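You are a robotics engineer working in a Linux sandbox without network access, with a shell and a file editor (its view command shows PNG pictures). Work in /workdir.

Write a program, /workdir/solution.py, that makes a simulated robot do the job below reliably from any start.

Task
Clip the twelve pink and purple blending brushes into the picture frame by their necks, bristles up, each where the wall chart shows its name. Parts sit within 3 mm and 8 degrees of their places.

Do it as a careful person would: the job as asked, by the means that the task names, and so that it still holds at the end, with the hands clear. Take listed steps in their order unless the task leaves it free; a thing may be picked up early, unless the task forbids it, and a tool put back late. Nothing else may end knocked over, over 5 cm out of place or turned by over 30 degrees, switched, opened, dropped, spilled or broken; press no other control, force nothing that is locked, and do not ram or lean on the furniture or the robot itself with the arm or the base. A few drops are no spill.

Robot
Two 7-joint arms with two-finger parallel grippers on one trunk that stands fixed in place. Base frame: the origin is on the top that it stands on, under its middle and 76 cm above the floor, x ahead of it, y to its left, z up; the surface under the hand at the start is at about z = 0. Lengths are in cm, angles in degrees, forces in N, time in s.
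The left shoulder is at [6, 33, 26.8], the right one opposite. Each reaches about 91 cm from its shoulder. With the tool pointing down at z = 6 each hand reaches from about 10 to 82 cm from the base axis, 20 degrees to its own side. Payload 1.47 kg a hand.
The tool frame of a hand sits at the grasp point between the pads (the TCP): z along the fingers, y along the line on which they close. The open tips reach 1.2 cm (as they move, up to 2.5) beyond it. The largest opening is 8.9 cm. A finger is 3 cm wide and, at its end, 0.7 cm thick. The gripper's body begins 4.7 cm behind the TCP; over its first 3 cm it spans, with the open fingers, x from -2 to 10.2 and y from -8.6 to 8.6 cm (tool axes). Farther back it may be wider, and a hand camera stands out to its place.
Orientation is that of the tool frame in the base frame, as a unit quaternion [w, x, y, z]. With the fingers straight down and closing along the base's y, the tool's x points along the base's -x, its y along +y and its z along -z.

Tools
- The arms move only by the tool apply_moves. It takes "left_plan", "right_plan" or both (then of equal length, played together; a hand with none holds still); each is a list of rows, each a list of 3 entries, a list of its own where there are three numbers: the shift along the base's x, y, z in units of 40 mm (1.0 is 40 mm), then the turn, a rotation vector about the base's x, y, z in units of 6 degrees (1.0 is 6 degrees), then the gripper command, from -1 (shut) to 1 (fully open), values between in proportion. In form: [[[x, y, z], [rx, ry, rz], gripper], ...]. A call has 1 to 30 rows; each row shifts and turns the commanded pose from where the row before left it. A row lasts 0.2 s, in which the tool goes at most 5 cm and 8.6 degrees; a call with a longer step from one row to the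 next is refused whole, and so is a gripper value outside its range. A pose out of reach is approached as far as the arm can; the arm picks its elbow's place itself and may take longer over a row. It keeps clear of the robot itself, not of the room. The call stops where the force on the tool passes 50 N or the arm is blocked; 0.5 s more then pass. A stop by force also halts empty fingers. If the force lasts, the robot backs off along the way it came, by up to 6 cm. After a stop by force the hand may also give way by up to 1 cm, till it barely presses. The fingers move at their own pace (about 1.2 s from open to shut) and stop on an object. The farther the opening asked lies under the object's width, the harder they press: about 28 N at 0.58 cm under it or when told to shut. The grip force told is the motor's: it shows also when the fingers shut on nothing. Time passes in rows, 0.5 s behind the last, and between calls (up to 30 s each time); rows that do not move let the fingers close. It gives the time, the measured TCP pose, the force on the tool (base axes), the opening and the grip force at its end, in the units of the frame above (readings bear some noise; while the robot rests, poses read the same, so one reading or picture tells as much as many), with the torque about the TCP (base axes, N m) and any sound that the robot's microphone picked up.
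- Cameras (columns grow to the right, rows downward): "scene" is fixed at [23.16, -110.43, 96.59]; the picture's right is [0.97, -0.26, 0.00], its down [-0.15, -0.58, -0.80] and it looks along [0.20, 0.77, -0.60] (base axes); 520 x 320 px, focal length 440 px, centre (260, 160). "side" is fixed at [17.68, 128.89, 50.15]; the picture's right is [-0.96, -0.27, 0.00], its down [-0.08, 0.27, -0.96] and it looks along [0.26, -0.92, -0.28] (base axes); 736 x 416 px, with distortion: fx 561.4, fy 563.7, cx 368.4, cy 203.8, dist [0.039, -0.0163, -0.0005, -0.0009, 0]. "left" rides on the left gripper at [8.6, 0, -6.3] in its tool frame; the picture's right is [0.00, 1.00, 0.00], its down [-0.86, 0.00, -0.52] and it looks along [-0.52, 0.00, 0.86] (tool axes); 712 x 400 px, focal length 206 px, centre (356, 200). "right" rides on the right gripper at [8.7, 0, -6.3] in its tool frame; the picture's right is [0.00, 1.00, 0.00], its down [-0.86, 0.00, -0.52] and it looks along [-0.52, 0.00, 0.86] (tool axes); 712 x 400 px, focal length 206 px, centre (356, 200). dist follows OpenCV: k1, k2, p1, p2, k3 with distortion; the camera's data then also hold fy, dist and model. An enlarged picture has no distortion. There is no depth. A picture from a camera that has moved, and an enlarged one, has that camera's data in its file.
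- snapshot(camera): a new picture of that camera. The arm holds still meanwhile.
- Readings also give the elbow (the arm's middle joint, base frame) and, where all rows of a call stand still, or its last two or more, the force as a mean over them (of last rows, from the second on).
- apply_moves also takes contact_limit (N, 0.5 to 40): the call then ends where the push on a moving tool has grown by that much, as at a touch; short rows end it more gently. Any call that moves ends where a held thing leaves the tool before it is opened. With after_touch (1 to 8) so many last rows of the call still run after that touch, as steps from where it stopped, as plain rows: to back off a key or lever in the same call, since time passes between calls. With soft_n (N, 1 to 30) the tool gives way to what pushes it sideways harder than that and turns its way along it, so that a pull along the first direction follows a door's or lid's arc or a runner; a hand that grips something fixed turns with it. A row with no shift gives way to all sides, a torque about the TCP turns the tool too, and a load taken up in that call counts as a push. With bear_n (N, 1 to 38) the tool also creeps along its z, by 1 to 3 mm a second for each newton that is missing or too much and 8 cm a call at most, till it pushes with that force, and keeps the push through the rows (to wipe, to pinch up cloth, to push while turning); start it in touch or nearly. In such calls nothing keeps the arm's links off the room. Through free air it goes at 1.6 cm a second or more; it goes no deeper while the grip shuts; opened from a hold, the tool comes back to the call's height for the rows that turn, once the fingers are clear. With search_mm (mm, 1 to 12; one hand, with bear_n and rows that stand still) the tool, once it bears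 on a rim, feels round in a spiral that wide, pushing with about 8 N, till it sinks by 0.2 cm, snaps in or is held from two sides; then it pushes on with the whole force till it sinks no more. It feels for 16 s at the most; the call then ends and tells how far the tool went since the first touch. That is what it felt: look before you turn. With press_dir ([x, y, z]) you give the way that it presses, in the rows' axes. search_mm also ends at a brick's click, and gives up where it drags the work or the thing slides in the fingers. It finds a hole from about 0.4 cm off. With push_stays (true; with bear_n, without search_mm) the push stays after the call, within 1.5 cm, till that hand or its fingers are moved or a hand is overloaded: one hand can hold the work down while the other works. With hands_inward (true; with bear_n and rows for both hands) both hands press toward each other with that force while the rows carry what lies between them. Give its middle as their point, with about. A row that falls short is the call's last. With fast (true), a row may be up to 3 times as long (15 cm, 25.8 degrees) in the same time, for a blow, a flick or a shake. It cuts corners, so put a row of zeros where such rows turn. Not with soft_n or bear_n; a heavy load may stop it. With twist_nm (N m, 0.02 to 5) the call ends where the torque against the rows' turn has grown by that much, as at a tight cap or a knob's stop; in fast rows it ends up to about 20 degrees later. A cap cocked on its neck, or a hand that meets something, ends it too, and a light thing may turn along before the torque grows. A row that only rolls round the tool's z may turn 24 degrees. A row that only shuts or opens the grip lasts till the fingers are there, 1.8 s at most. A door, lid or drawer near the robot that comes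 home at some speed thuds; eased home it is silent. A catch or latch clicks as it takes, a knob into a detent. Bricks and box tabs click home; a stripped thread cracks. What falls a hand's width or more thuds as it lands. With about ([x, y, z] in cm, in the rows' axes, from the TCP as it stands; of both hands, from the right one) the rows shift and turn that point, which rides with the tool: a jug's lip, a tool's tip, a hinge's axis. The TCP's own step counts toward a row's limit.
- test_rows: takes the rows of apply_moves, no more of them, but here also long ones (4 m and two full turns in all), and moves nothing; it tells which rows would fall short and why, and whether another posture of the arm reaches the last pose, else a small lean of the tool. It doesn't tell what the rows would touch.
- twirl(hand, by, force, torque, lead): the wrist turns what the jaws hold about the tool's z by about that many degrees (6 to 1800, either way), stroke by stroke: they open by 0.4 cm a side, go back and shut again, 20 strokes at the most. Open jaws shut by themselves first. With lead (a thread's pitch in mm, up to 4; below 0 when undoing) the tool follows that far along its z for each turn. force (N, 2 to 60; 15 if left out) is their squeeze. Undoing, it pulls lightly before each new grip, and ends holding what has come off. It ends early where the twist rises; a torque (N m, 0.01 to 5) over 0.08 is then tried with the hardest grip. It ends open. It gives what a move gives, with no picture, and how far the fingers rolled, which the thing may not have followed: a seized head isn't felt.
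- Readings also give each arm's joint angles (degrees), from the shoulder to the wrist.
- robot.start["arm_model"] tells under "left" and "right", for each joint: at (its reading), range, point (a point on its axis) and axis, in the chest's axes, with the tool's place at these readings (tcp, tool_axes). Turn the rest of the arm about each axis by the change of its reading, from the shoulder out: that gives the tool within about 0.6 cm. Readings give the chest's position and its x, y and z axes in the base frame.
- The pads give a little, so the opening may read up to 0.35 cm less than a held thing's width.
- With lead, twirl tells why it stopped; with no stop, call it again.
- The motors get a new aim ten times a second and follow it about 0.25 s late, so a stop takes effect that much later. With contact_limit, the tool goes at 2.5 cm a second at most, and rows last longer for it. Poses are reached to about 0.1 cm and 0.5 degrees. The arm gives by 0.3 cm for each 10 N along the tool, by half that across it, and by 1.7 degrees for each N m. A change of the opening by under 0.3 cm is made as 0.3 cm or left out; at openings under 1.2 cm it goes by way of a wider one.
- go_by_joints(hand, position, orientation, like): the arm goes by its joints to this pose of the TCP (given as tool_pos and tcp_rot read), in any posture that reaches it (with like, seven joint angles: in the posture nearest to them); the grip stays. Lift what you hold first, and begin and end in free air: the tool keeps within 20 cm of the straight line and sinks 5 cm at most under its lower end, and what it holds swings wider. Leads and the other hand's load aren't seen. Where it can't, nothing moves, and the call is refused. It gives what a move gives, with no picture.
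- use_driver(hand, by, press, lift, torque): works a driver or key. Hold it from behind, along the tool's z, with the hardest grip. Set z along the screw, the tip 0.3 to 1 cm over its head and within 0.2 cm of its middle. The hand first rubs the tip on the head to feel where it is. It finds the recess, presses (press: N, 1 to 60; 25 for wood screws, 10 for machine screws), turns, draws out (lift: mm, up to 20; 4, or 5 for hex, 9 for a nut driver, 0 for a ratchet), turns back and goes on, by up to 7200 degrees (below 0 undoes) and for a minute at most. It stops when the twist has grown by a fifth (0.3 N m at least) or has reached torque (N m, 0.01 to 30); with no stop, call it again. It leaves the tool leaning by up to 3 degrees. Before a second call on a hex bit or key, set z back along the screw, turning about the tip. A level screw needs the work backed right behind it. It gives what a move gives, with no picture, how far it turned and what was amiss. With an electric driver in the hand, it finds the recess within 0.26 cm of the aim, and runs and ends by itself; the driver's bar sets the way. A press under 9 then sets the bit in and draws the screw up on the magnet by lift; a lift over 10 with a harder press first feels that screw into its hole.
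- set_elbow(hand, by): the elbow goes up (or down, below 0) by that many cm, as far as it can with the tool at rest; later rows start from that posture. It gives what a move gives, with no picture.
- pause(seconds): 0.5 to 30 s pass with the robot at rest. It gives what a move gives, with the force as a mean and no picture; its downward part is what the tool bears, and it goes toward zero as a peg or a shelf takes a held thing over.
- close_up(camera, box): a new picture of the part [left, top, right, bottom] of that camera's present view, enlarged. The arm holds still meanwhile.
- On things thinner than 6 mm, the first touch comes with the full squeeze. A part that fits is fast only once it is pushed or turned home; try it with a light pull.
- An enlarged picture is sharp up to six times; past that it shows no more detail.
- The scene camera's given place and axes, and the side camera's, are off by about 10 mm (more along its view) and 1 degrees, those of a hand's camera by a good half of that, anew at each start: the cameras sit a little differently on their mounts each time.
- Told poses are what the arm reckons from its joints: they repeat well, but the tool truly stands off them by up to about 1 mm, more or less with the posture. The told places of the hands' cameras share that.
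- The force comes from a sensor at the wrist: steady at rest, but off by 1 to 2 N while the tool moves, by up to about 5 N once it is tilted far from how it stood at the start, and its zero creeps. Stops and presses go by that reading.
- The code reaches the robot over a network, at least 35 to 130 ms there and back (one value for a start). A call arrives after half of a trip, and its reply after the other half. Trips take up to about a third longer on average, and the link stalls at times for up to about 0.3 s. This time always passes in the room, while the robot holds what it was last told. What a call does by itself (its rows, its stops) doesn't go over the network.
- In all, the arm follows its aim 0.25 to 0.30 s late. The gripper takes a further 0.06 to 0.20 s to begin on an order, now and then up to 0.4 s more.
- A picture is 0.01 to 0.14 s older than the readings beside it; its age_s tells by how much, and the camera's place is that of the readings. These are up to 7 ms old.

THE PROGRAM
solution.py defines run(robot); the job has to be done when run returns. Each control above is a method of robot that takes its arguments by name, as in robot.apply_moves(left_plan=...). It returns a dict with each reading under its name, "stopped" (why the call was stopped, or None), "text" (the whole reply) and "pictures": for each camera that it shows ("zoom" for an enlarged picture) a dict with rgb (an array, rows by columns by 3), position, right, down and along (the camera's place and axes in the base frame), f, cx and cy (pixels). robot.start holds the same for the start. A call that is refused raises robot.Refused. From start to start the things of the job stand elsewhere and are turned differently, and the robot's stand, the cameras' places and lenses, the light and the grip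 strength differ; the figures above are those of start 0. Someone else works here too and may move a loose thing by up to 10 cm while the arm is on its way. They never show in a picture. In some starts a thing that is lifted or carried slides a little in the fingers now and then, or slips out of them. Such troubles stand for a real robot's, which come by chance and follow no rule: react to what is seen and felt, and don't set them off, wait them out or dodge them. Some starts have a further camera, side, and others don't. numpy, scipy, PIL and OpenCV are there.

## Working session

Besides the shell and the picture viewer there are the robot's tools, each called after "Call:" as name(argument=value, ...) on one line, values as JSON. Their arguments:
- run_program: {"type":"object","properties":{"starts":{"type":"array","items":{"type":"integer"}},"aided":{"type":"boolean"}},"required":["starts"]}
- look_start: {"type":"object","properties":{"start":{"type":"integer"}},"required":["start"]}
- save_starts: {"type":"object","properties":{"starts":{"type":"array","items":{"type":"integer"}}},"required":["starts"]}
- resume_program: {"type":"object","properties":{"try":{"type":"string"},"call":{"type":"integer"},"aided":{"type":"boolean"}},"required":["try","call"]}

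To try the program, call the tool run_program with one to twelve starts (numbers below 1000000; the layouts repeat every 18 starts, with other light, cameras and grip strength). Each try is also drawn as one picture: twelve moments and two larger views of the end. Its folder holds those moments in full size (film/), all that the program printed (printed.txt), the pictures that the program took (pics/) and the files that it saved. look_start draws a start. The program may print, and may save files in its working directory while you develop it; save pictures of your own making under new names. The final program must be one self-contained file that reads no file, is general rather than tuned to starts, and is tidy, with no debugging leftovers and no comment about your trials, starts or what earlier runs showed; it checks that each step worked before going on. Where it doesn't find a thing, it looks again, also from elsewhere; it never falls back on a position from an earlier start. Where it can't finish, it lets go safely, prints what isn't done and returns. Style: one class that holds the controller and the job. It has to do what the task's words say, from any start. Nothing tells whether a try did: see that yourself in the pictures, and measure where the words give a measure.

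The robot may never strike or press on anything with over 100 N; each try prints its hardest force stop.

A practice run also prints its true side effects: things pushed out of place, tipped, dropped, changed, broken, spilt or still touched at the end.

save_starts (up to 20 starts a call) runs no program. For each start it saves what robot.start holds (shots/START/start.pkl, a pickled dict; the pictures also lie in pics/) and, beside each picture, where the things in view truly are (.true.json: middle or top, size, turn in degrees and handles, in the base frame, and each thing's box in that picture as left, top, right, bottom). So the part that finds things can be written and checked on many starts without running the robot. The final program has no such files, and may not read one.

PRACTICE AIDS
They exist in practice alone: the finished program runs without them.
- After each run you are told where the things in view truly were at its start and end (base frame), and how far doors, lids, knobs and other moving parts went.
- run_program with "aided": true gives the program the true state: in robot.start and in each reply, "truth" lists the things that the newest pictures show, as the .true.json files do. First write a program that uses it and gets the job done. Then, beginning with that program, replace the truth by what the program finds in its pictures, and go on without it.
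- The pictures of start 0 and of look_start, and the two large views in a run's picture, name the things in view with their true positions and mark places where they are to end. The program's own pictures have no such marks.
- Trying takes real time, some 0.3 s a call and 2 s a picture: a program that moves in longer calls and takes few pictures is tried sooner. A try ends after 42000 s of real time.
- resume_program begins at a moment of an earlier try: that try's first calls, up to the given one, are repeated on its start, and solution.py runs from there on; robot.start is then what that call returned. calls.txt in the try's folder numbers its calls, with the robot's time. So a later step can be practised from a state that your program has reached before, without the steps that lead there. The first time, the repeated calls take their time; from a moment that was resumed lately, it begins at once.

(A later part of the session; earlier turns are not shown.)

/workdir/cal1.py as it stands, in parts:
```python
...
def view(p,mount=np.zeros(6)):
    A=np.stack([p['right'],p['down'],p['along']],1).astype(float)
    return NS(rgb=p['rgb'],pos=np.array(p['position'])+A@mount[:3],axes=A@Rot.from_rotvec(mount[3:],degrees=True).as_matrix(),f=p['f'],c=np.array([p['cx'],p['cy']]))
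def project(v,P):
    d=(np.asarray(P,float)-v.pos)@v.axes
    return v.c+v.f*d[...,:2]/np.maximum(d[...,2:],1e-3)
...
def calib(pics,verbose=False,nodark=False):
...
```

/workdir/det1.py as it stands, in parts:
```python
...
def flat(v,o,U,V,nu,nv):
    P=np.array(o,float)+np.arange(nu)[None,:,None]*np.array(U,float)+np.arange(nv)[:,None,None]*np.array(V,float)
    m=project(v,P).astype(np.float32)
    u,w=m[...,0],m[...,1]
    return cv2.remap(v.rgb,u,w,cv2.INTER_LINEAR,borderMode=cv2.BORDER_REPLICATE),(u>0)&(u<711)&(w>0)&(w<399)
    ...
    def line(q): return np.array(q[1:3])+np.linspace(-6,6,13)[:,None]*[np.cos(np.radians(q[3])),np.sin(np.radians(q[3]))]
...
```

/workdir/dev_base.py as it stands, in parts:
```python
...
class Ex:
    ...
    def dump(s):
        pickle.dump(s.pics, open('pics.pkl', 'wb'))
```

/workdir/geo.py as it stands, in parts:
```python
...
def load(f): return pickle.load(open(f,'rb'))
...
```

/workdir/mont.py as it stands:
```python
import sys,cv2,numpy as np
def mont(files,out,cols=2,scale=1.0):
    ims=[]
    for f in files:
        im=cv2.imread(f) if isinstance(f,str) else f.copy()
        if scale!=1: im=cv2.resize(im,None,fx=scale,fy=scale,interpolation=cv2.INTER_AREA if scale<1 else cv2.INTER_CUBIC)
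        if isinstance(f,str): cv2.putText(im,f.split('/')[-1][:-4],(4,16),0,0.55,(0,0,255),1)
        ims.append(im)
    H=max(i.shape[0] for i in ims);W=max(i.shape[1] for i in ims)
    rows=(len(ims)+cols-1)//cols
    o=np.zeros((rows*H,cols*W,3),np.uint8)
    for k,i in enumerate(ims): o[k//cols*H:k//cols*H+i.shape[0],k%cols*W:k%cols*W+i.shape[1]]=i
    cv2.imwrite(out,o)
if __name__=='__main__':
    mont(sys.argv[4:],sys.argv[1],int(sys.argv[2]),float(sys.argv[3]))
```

View /workdir/tmp/m.png

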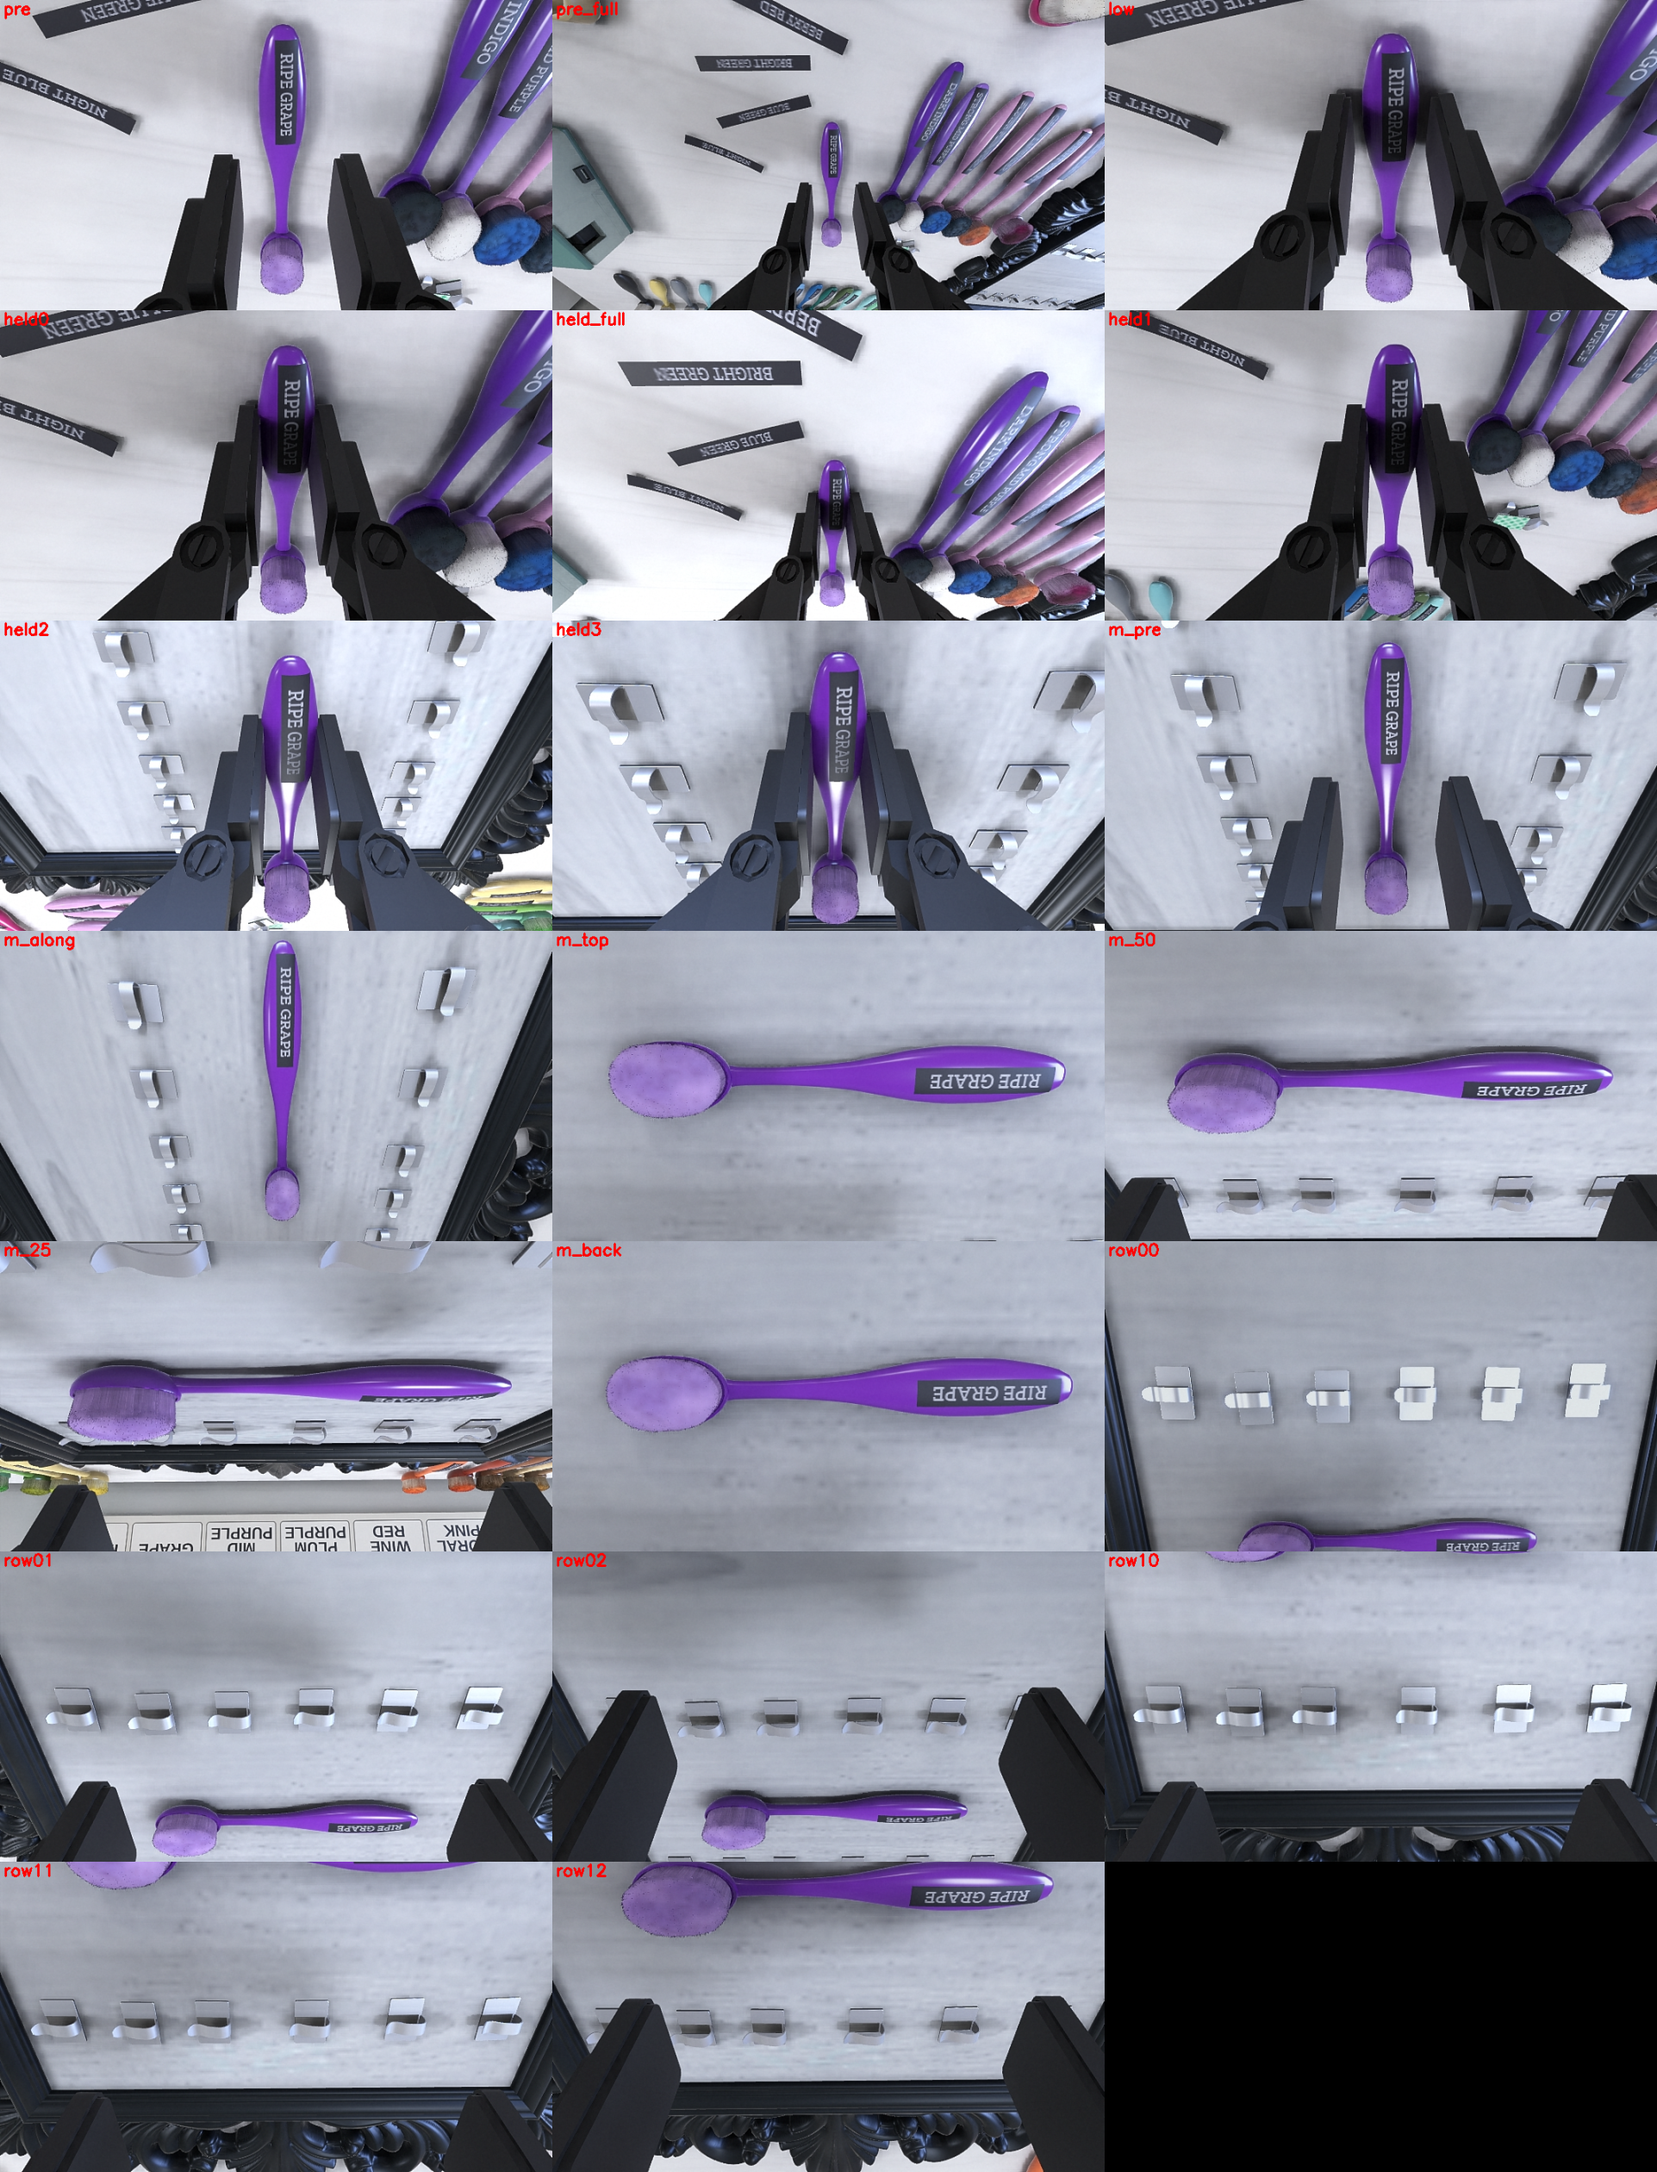

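```bash
cd /workdir; cat > mod1.py <<'E'
from cal1 import *
from scipy.interpolate import PchipInterpolator as PC
from mont import mont
# station, half width, half thickness, centre height
H0=np.array([[-7.45,0,0,.7],[-7.38,.2,.14,.7],[-7.15,.38,.26,.7],[-6.5,.6,.4,.68],[-5.5,.83,.52,.64],[-4.25,.925,.57,.6],[-3,.85,.54,.6],[-2,.7,.46,.6],[-1,.53,.38,.6],[0,.39,.31,.6],[1.2,.29,.27,.6],[2.4,.275,.26,.6],[3.6,.275,.26,.6]])
# height, half length, half width
C0=np.array([[0,0,0],[.08,.8,.5],[.3,1.45,.92],[.55,1.78,1.13],[.8,1.89,1.2],[1.0,1.75,1.1],[1.2,1.7,1.08],[2.0,1.8,1.15],[2.25,1.5,.95],[2.4,0,0]])
def meshes(H,C,hc):
    a=np.linspace(0,2*np.pi,41)+0.05
    r=PC(np.arange(len(H)),H)(np.linspace(0.1,len(H)-1,48))
    M1=np.stack(np.broadcast_arrays(r[:,:1],r[:,1:2]*np.cos(a),r[:,3:4]+r[:,2:3]*np.sin(a)),-1)
    r=PC(np.arange(len(C)),C)(np.linspace(0.1,len(C)-1.1,19))
    M2=np.stack(np.broadcast_arrays(hc+r[:,1:2]*np.cos(a),r[:,2:3]*np.sin(a),r[:,:1]),-1)
    return M1,M2
def contour(Ms,eye):
    idx=[];N=[];off=0
    for M in Ms:
        n=np.cross(np.gradient(M,axis=1),np.gradient(M,axis=0)); n/=np.linalg.norm(n,axis=-1,keepdims=True)
        d=((M-eye)*n).sum(-1); I=np.arange(d.size).reshape(d.shape)
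        a=np.r_[I[:,:-1].ravel(),I[:-1,:-1].ravel()]; b=np.r_[I[:,1:].ravel(),I[1:,:-1].ravel()]
        d=d.ravel(); k=d[a]*d[b]<0; a,b=a[k],b[k]; w=d[a]/(d[a]-d[b]); n=n.reshape(-1,3)
        idx.append(np.c_[a+off,b+off,w]); N.append(n[a]*(1-w[:,None])+n[b]*w[:,None]); off+=d.size
    return np.vstack(idx),np.vstack(N)
def pts(Ms,idx):
    V=np.vstack([M.reshape(-1,3) for M in Ms]); w=idx[:,2:]
    return V[idx[:,0].astype(int)]*(1-w)+V[idx[:,1].astype(int)]*w
def place(q): return Rot.from_euler('ZYX',q[3:],degrees=True).as_matrix(),np.array(q[:3])
if __name__=='__main__':
    P=pickle.load(open('runs/013_start36/pics.pkl','rb'))
    m=calib([P[f'cal_right_{i}'] for i in range(6)],1)
    names=['m_pre','m_along','m_top','m_50','m_25','m_back','row02','row12']
    V=[view(P[k],m) for k in names]; q0=np.array([47.8,4.2,.9,-90,0,0])
    nH,nC=H0.size,C0.size
    x0=np.r_[H0.ravel(),C0.ravel(),5.56,np.zeros(3),np.zeros(3*len(V))]
    sg=np.r_[np.tile([1e-4,.1,.1,.1],len(H0)),np.tile([.05,.15,.15],len(C0)),.2,.3,.3,2,np.ones(3*len(V))*.03]
    sg[1:3]=1e-4; sg[nH:nH+3]=1e-4; sg[nH+nC-2:nH+nC]=1e-4
    def un(x):
        k=nH+nC; q=q0.copy(); q[[0,1,3]]+=x[k+1:k+4]
        return meshes(x[:nH].reshape(-1,4),x[nH:k].reshape(-1,3),x[k]),q,x[k+4:].reshape(-1,3)
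    x=x0.copy()
    for it,rad in enumerate((.3,.2,.15,.1,.08,.08)):
        Ms,q,D=un(x); R,T=place(q); obs=[]; ims=[]
        for v,d in zip(V,D):
            idx,N=contour(Ms,(v.pos-T-d)@R); p=pts(Ms,idx); W=p@R.T+T+d; u=project(v,W)
            n=((N@R.T)@v.axes)[:,:2]; n/=np.linalg.norm(n,axis=1,keepdims=True)
            sil=np.zeros((400,712),np.uint8)
            for M in Ms:
                U=project(v,M@R.T+T+d)
                for i in range(len(U)-1): cv2.fillConvexPoly(sil,cv2.convexHull((U[i:i+2].reshape(-1,2)*16).astype(np.int32)),255,shift=4)
            dist=cv2.distanceTransform(sil,cv2.DIST_L2,3); ui=np.clip(u.round().astype(int),0,[711,399])
            sc=v.f/((W-v.pos)@v.axes[:,2]); o=np.linspace(-1,1,41)
            S=(u[:,None]+n[:,None]*(o[None,:,None]*rad*sc[:,None,None])).astype(np.float32)
            f=np.log(cv2.GaussianBlur(v.rgb.astype(np.float32),(0,0),0.8)+12); f=cv2.GaussianBlur(v.rgb.astype(np.float32),(0,0),0.8); pk=(f[...,0]+f[...,2])/2-f[...,1]
            g=-np.gradient(cv2.remap(pk,S[...,0],S[...,1],cv2.INTER_CUBIC),axis=1); g=cv2.blur(g,(3,1))
            j=g.argmax(1); ok=(j>0)&(j<40)&(g.max(1)*20/rad/sc>3)&(dist[ui[:,1],ui[:,0]]<2.5)&(u>3).all(1)&(u<[708,396]).all(1)
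            tg=S[np.arange(len(j)),j]; obs.append((idx[ok],n[ok]/sc[ok,None],tg[ok]))
            im=cv2.resize(v.rgb[...,::-1],None,fx=1.3,fy=1.3)
            for a in u: cv2.circle(im,tuple(((a+.5)*1.3*16-8).astype(int)),10,(0,255,0),-1,shift=4)
            ims.append(im)
        def res(x):
            Ms,q,D=un(x); R,T=place(q)
            H=x[:nH].reshape(-1,4)
            return np.concatenate([((project(v,pts(Ms,i)@R.T+T+d)-t)*n).sum(1)/0.03 for v,d,(i,n,t) in zip(V,D,obs)]+[(x-x0)/sg,np.diff(H[:,3],2)/0.02])
        r=least_squares(res,x,loss='soft_l1',x_scale=sg,max_nfev=12); x=r.x; print(it,np.median(abs(r.fun))*0.03,len(r.fun))
    np.set_printoptions(precision=3)
    print(x[:nH].reshape(-1,4),x[nH:nH+nC].reshape(-1,3),x[nH+nC],un(x)[1:],sep='\n'); pickle.dump(x,open('tmp/model.pkl','wb'))
    mont(ims[:6],'tmp/m.png',2)
E
time python3 mod1.py
```

```text
937 783 med 0.23 m [-0.35 -0.09  1.07 -0.21  0.32  0.3 ] sd [0.02 0.02 0.02 0.04 0.03 0.04] 
    z [ 8 10 30 52 50 36 36 29 64 91 62 37 25 33 26 19 23 22 64 30  7  1]
0 0.010227068473245837 1305
1 0.010361405204719735 1219
2 0.010775105623066446 1323
3 0.011895434841642544 1264
4 0.011726743386528172 1305
5 0.010834012211384353 1316
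[[-7.45   0.    -0.     0.784]
 [-7.38   0.322  0.103  0.728]
 [-7.15   0.499  0.229  0.669]
 [-6.5    0.71   0.303  0.585]
 [-5.5    0.885  0.442  0.524]
 [-4.25   0.975  0.564  0.557]
 [-3.     0.932  0.57   0.572]
 [-2.     0.799  0.493  0.579]
 [-1.     0.612  0.391  0.59 ]
 [-0.     0.45   0.298  0.596]
 [ 1.2    0.341  0.252  0.586]
 [ 2.4    0.288  0.234  0.574]
 [ 3.6    0.314  0.253  0.568]]
[[ 0.    -0.    -0.   ]
 [ 0.055  0.842  0.544]
 [ 0.264  1.464  0.93 ]
 [ 0.569  1.725  1.142]
 [ 0.779  1.839  1.158]
 [ 0.996  1.798  1.181]
 [ 1.205  1.707  1.164]
 [ 1.875  1.719  1.152]
 [ 2.219  1.296  0.915]
 [ 2.446  0.    -0.   ]]
5.605613682638129
(array([ 47.779,   4.207,   0.9  , -89.757,   0.   ,   0.   ]), array([[ 0.029, -0.073, -0.052],
       [ 0.013, -0.015, -0.017],
       [ 0.014, -0.013,  0.021],
       [-0.032,  0.025, -0.026],
       [-0.051,  0.012, -0.037],
       [ 0.02 ,  0.01 ,  0.036],
       [-0.014,  0.02 , -0.042],
       [-0.002, -0.003,  0.015]]))
real	0m7.355s
user	0m12.362s
sys	0m0.349s
```

View /workdir/tmp/m.png

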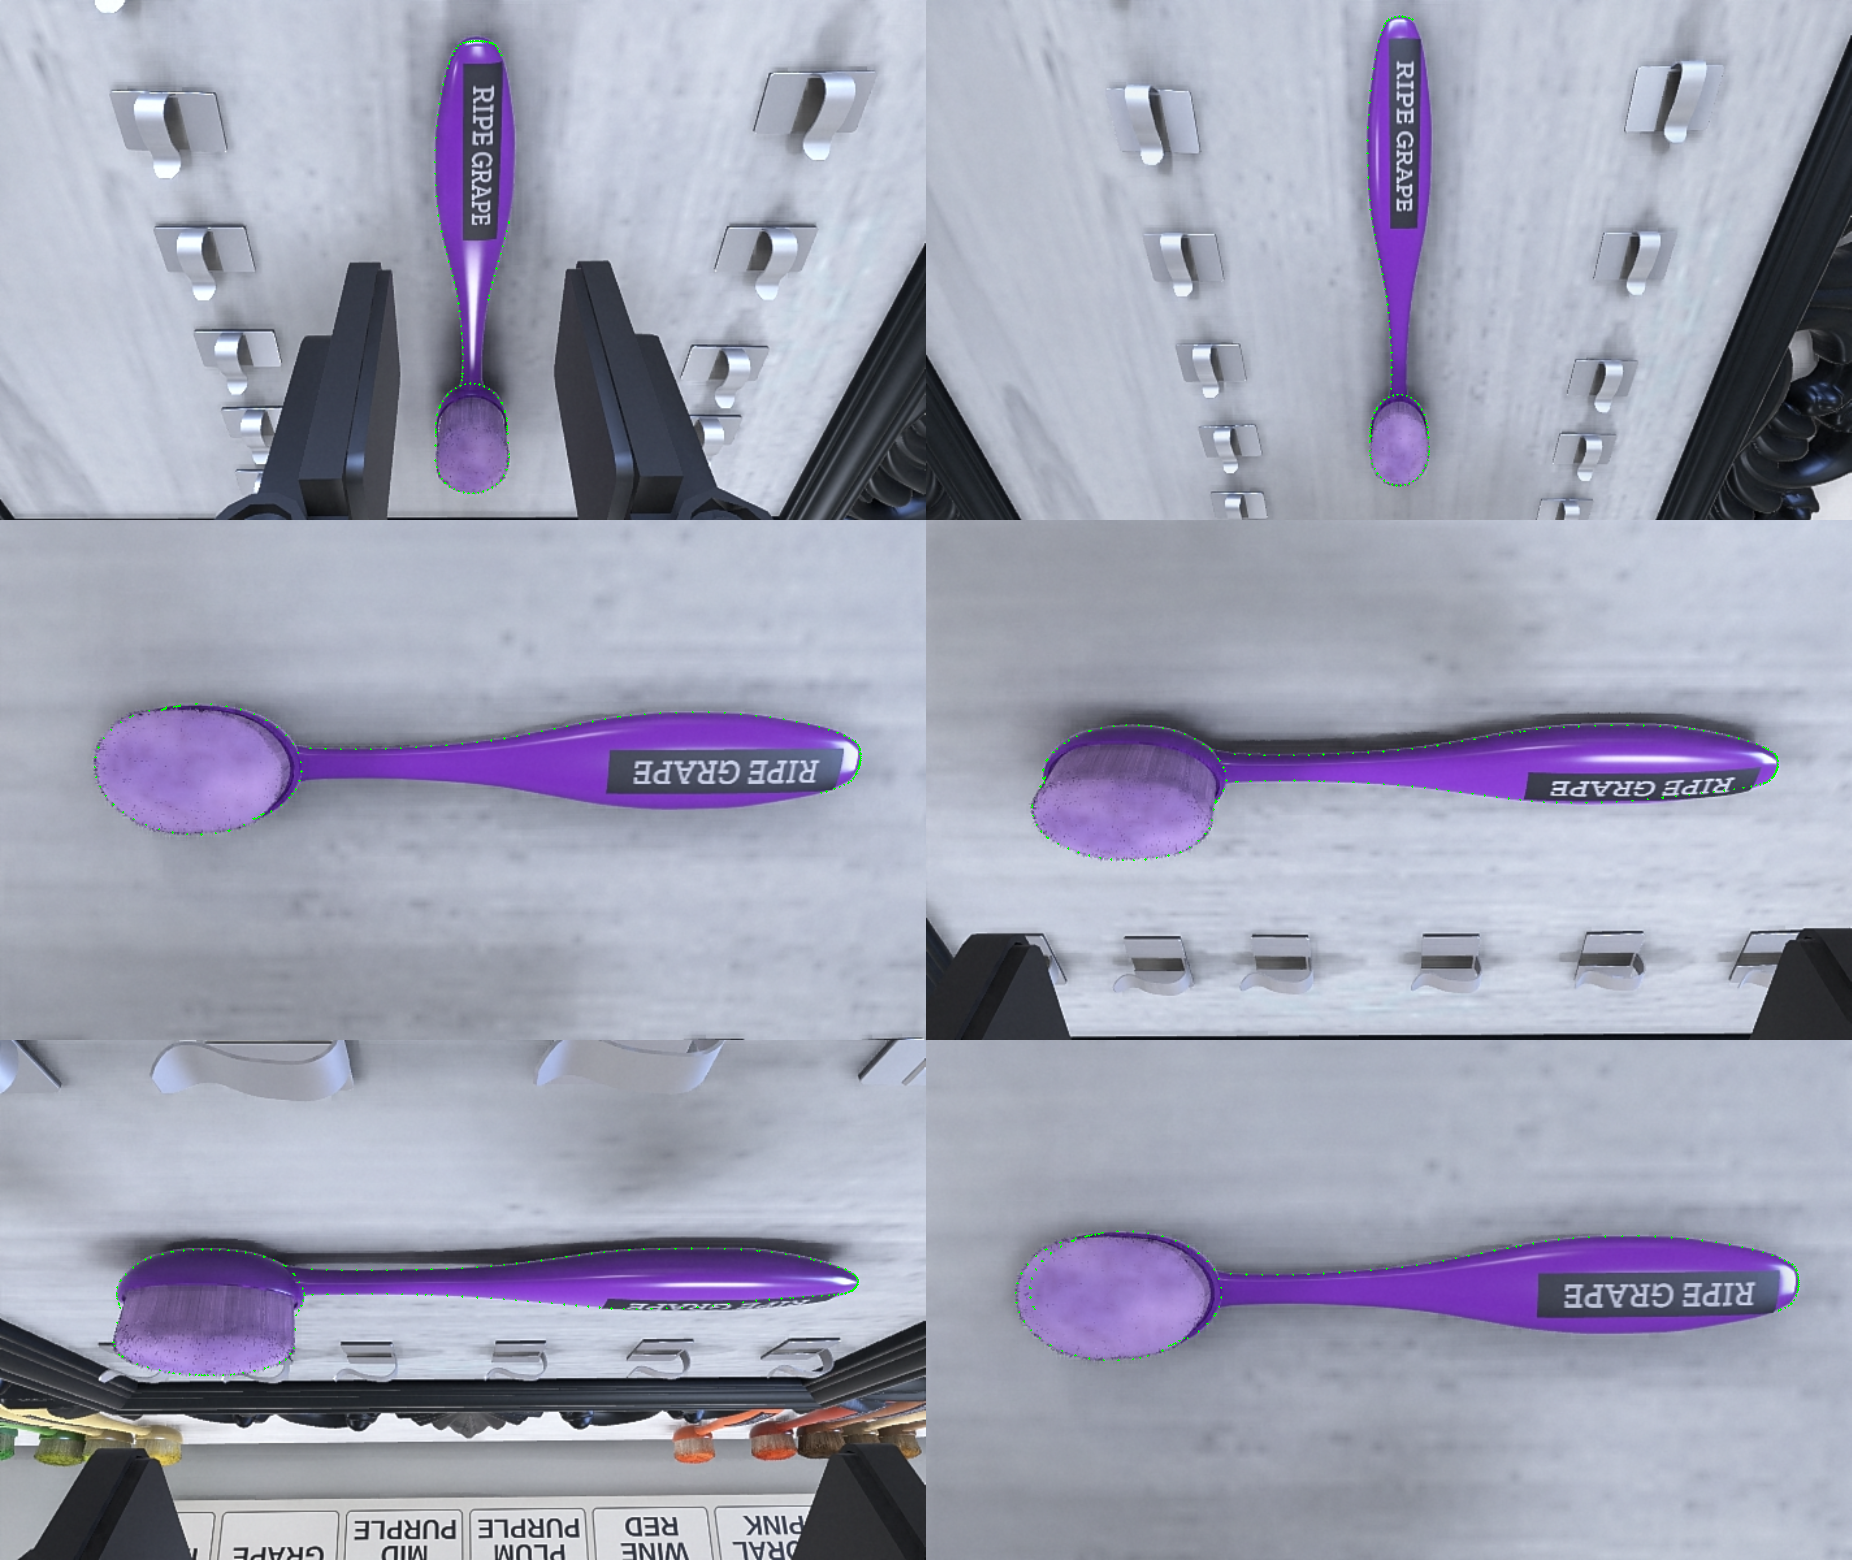

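```bash
cd /workdir; python3 - <<'E'
s=open('mod1.py').read()
s=s.replace("a=np.linspace(0,2*np.pi,41)+0.05","a=np.linspace(0,2*np.pi,40,endpoint=False)")
s=s.replace("np.cross(np.gradient(M,axis=1),np.gradient(M,axis=0))","np.cross(np.roll(M,-1,1)-np.roll(M,1,1),np.gradient(M,axis=0))")
s=s.replace("a=np.r_[I[:,:-1].ravel(),I[:-1,:-1].ravel()]; b=np.r_[I[:,1:].ravel(),I[1:,:-1].ravel()]","a=np.r_[I.ravel(),I[:-1].ravel()]; b=np.r_[np.roll(I,-1,1).ravel(),I[1:].ravel()]")
s=s.replace("[-7.45,0,0,.7],[-7.38,.2,.14,.7],[-7.15,.38,.26,.7],[-6.5,.6,.4,.68],[-5.5,.83,.52,.64]","[-7.45,0,0,.6],[-7.38,.28,.14,.6],[-7.15,.48,.26,.6],[-6.5,.7,.36,.6],[-5.5,.88,.5,.6]")
s=s.replace("np.diff(H[:,3],2)/0.02","np.diff(H[:,3],2)/0.01,np.diff(H[:,3])/0.02").replace("np.tile([1e-4,.1,.1,.1],len(H0))","np.tile([1e-4,.1,.1,.1],len(H0))").replace("sg[1:3]=1e-4;","sg[1:3]=1e-4;sg[0]=sg[4]=0.03;")
open('mod1.py','w').write(s)
E
python3 mod1.py | tail -36
python3 - <<'E'
import sys; sys.path.insert(0,'/workdir')
from det1 import *
from mont import mont
P=pickle.load(open('/workdir/runs/013_start36/pics.pkl','rb'))
m=calib([P[f'cal_right_{i}'] for i in range(6)])
ims=[]
for k,c in (('row00',(40.5,5.5)),('row00',(40.6,1.6)),('row00',(40.4,13.4)),('row01',(40.5,5.5)),('row02',(40.5,5.5)),('row10',(55.8,5.5)),('m_50',(55.8,5.5)),('m_25',(55.8,5.5)),('m_along',(40.5,9.5)),('m_pre',(40.5,9.5)),('m_pre',(55.8,9.9)),('held3',(55.8,9.9))):
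    v=view(P[k],m); s=100
    im,ok=flat(v,(c[0]-2,c[1]-2,1.05),(0,1/s,0),(1/s,0,0),4*s,5*s); im=np.ascontiguousarray(im[...,::-1])
    im=cv2.normalize(im,None,0,255,cv2.NORM_MINMAX)
    for a in range(0,501,50): cv2.line(im,(a,0),(a,8),(0,0,255)); cv2.line(im,(0,a),(8,a),(0,0,255))
    for a,b in ((120,80),(280,80),(120,320),(280,320),(200,200)): cv2.drawMarker(im,(a,b),(0,200,0),0,10)
    cv2.putText(im,k+str(np.round(v.pos-[*c,1.05],1)),(10,490),0,.5,(0,0,255)); ims.append(im)
mont(ims,'/workdir/tmp/m.png',4)
E
```

```text
2 0.010685350166787427 1475
3 0.010764385258778632 1468
4 0.010311847076816339 1471
5 0.010415333752565085 1469
[[-7.468  0.    -0.     0.702]
 [-7.379  0.299  0.14   0.688]
 [-7.15   0.475  0.246  0.654]
 [-6.5    0.7    0.276  0.595]
 [-5.5    0.867  0.566  0.584]
 [-4.25   0.953  0.603  0.582]
 [-3.     0.923  0.589  0.579]
 [-2.     0.797  0.505  0.577]
 [-1.     0.608  0.401  0.582]
 [-0.     0.442  0.309  0.585]
 [ 1.2    0.336  0.25   0.581]
 [ 2.4    0.281  0.236  0.575]
 [ 3.6    0.306  0.251  0.57 ]]
[[ 0.    -0.    -0.   ]
 [ 0.048  0.857  0.566]
 [ 0.262  1.502  0.917]
 [ 0.559  1.718  1.14 ]
 [ 0.77   1.846  1.164]
 [ 0.994  1.799  1.148]
 [ 1.231  1.672  1.122]
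 [ 1.841  1.725  1.158]
 [ 2.195  1.418  0.971]
 [ 2.444  0.    -0.   ]]
5.6263596262471784
(array([ 47.775,   4.227,   0.9  , -89.722,   0.   ,   0.   ]), array([[ 0.028, -0.031, -0.025],
       [ 0.004, -0.027, -0.017],
       [ 0.009, -0.014,  0.029],
       [-0.033,  0.027, -0.017],
       [-0.025,  0.011, -0.041],
       [ 0.014,  0.007,  0.042],
       [-0.005,  0.02 , -0.047],
       [ 0.001,  0.001,  0.022]]))
```

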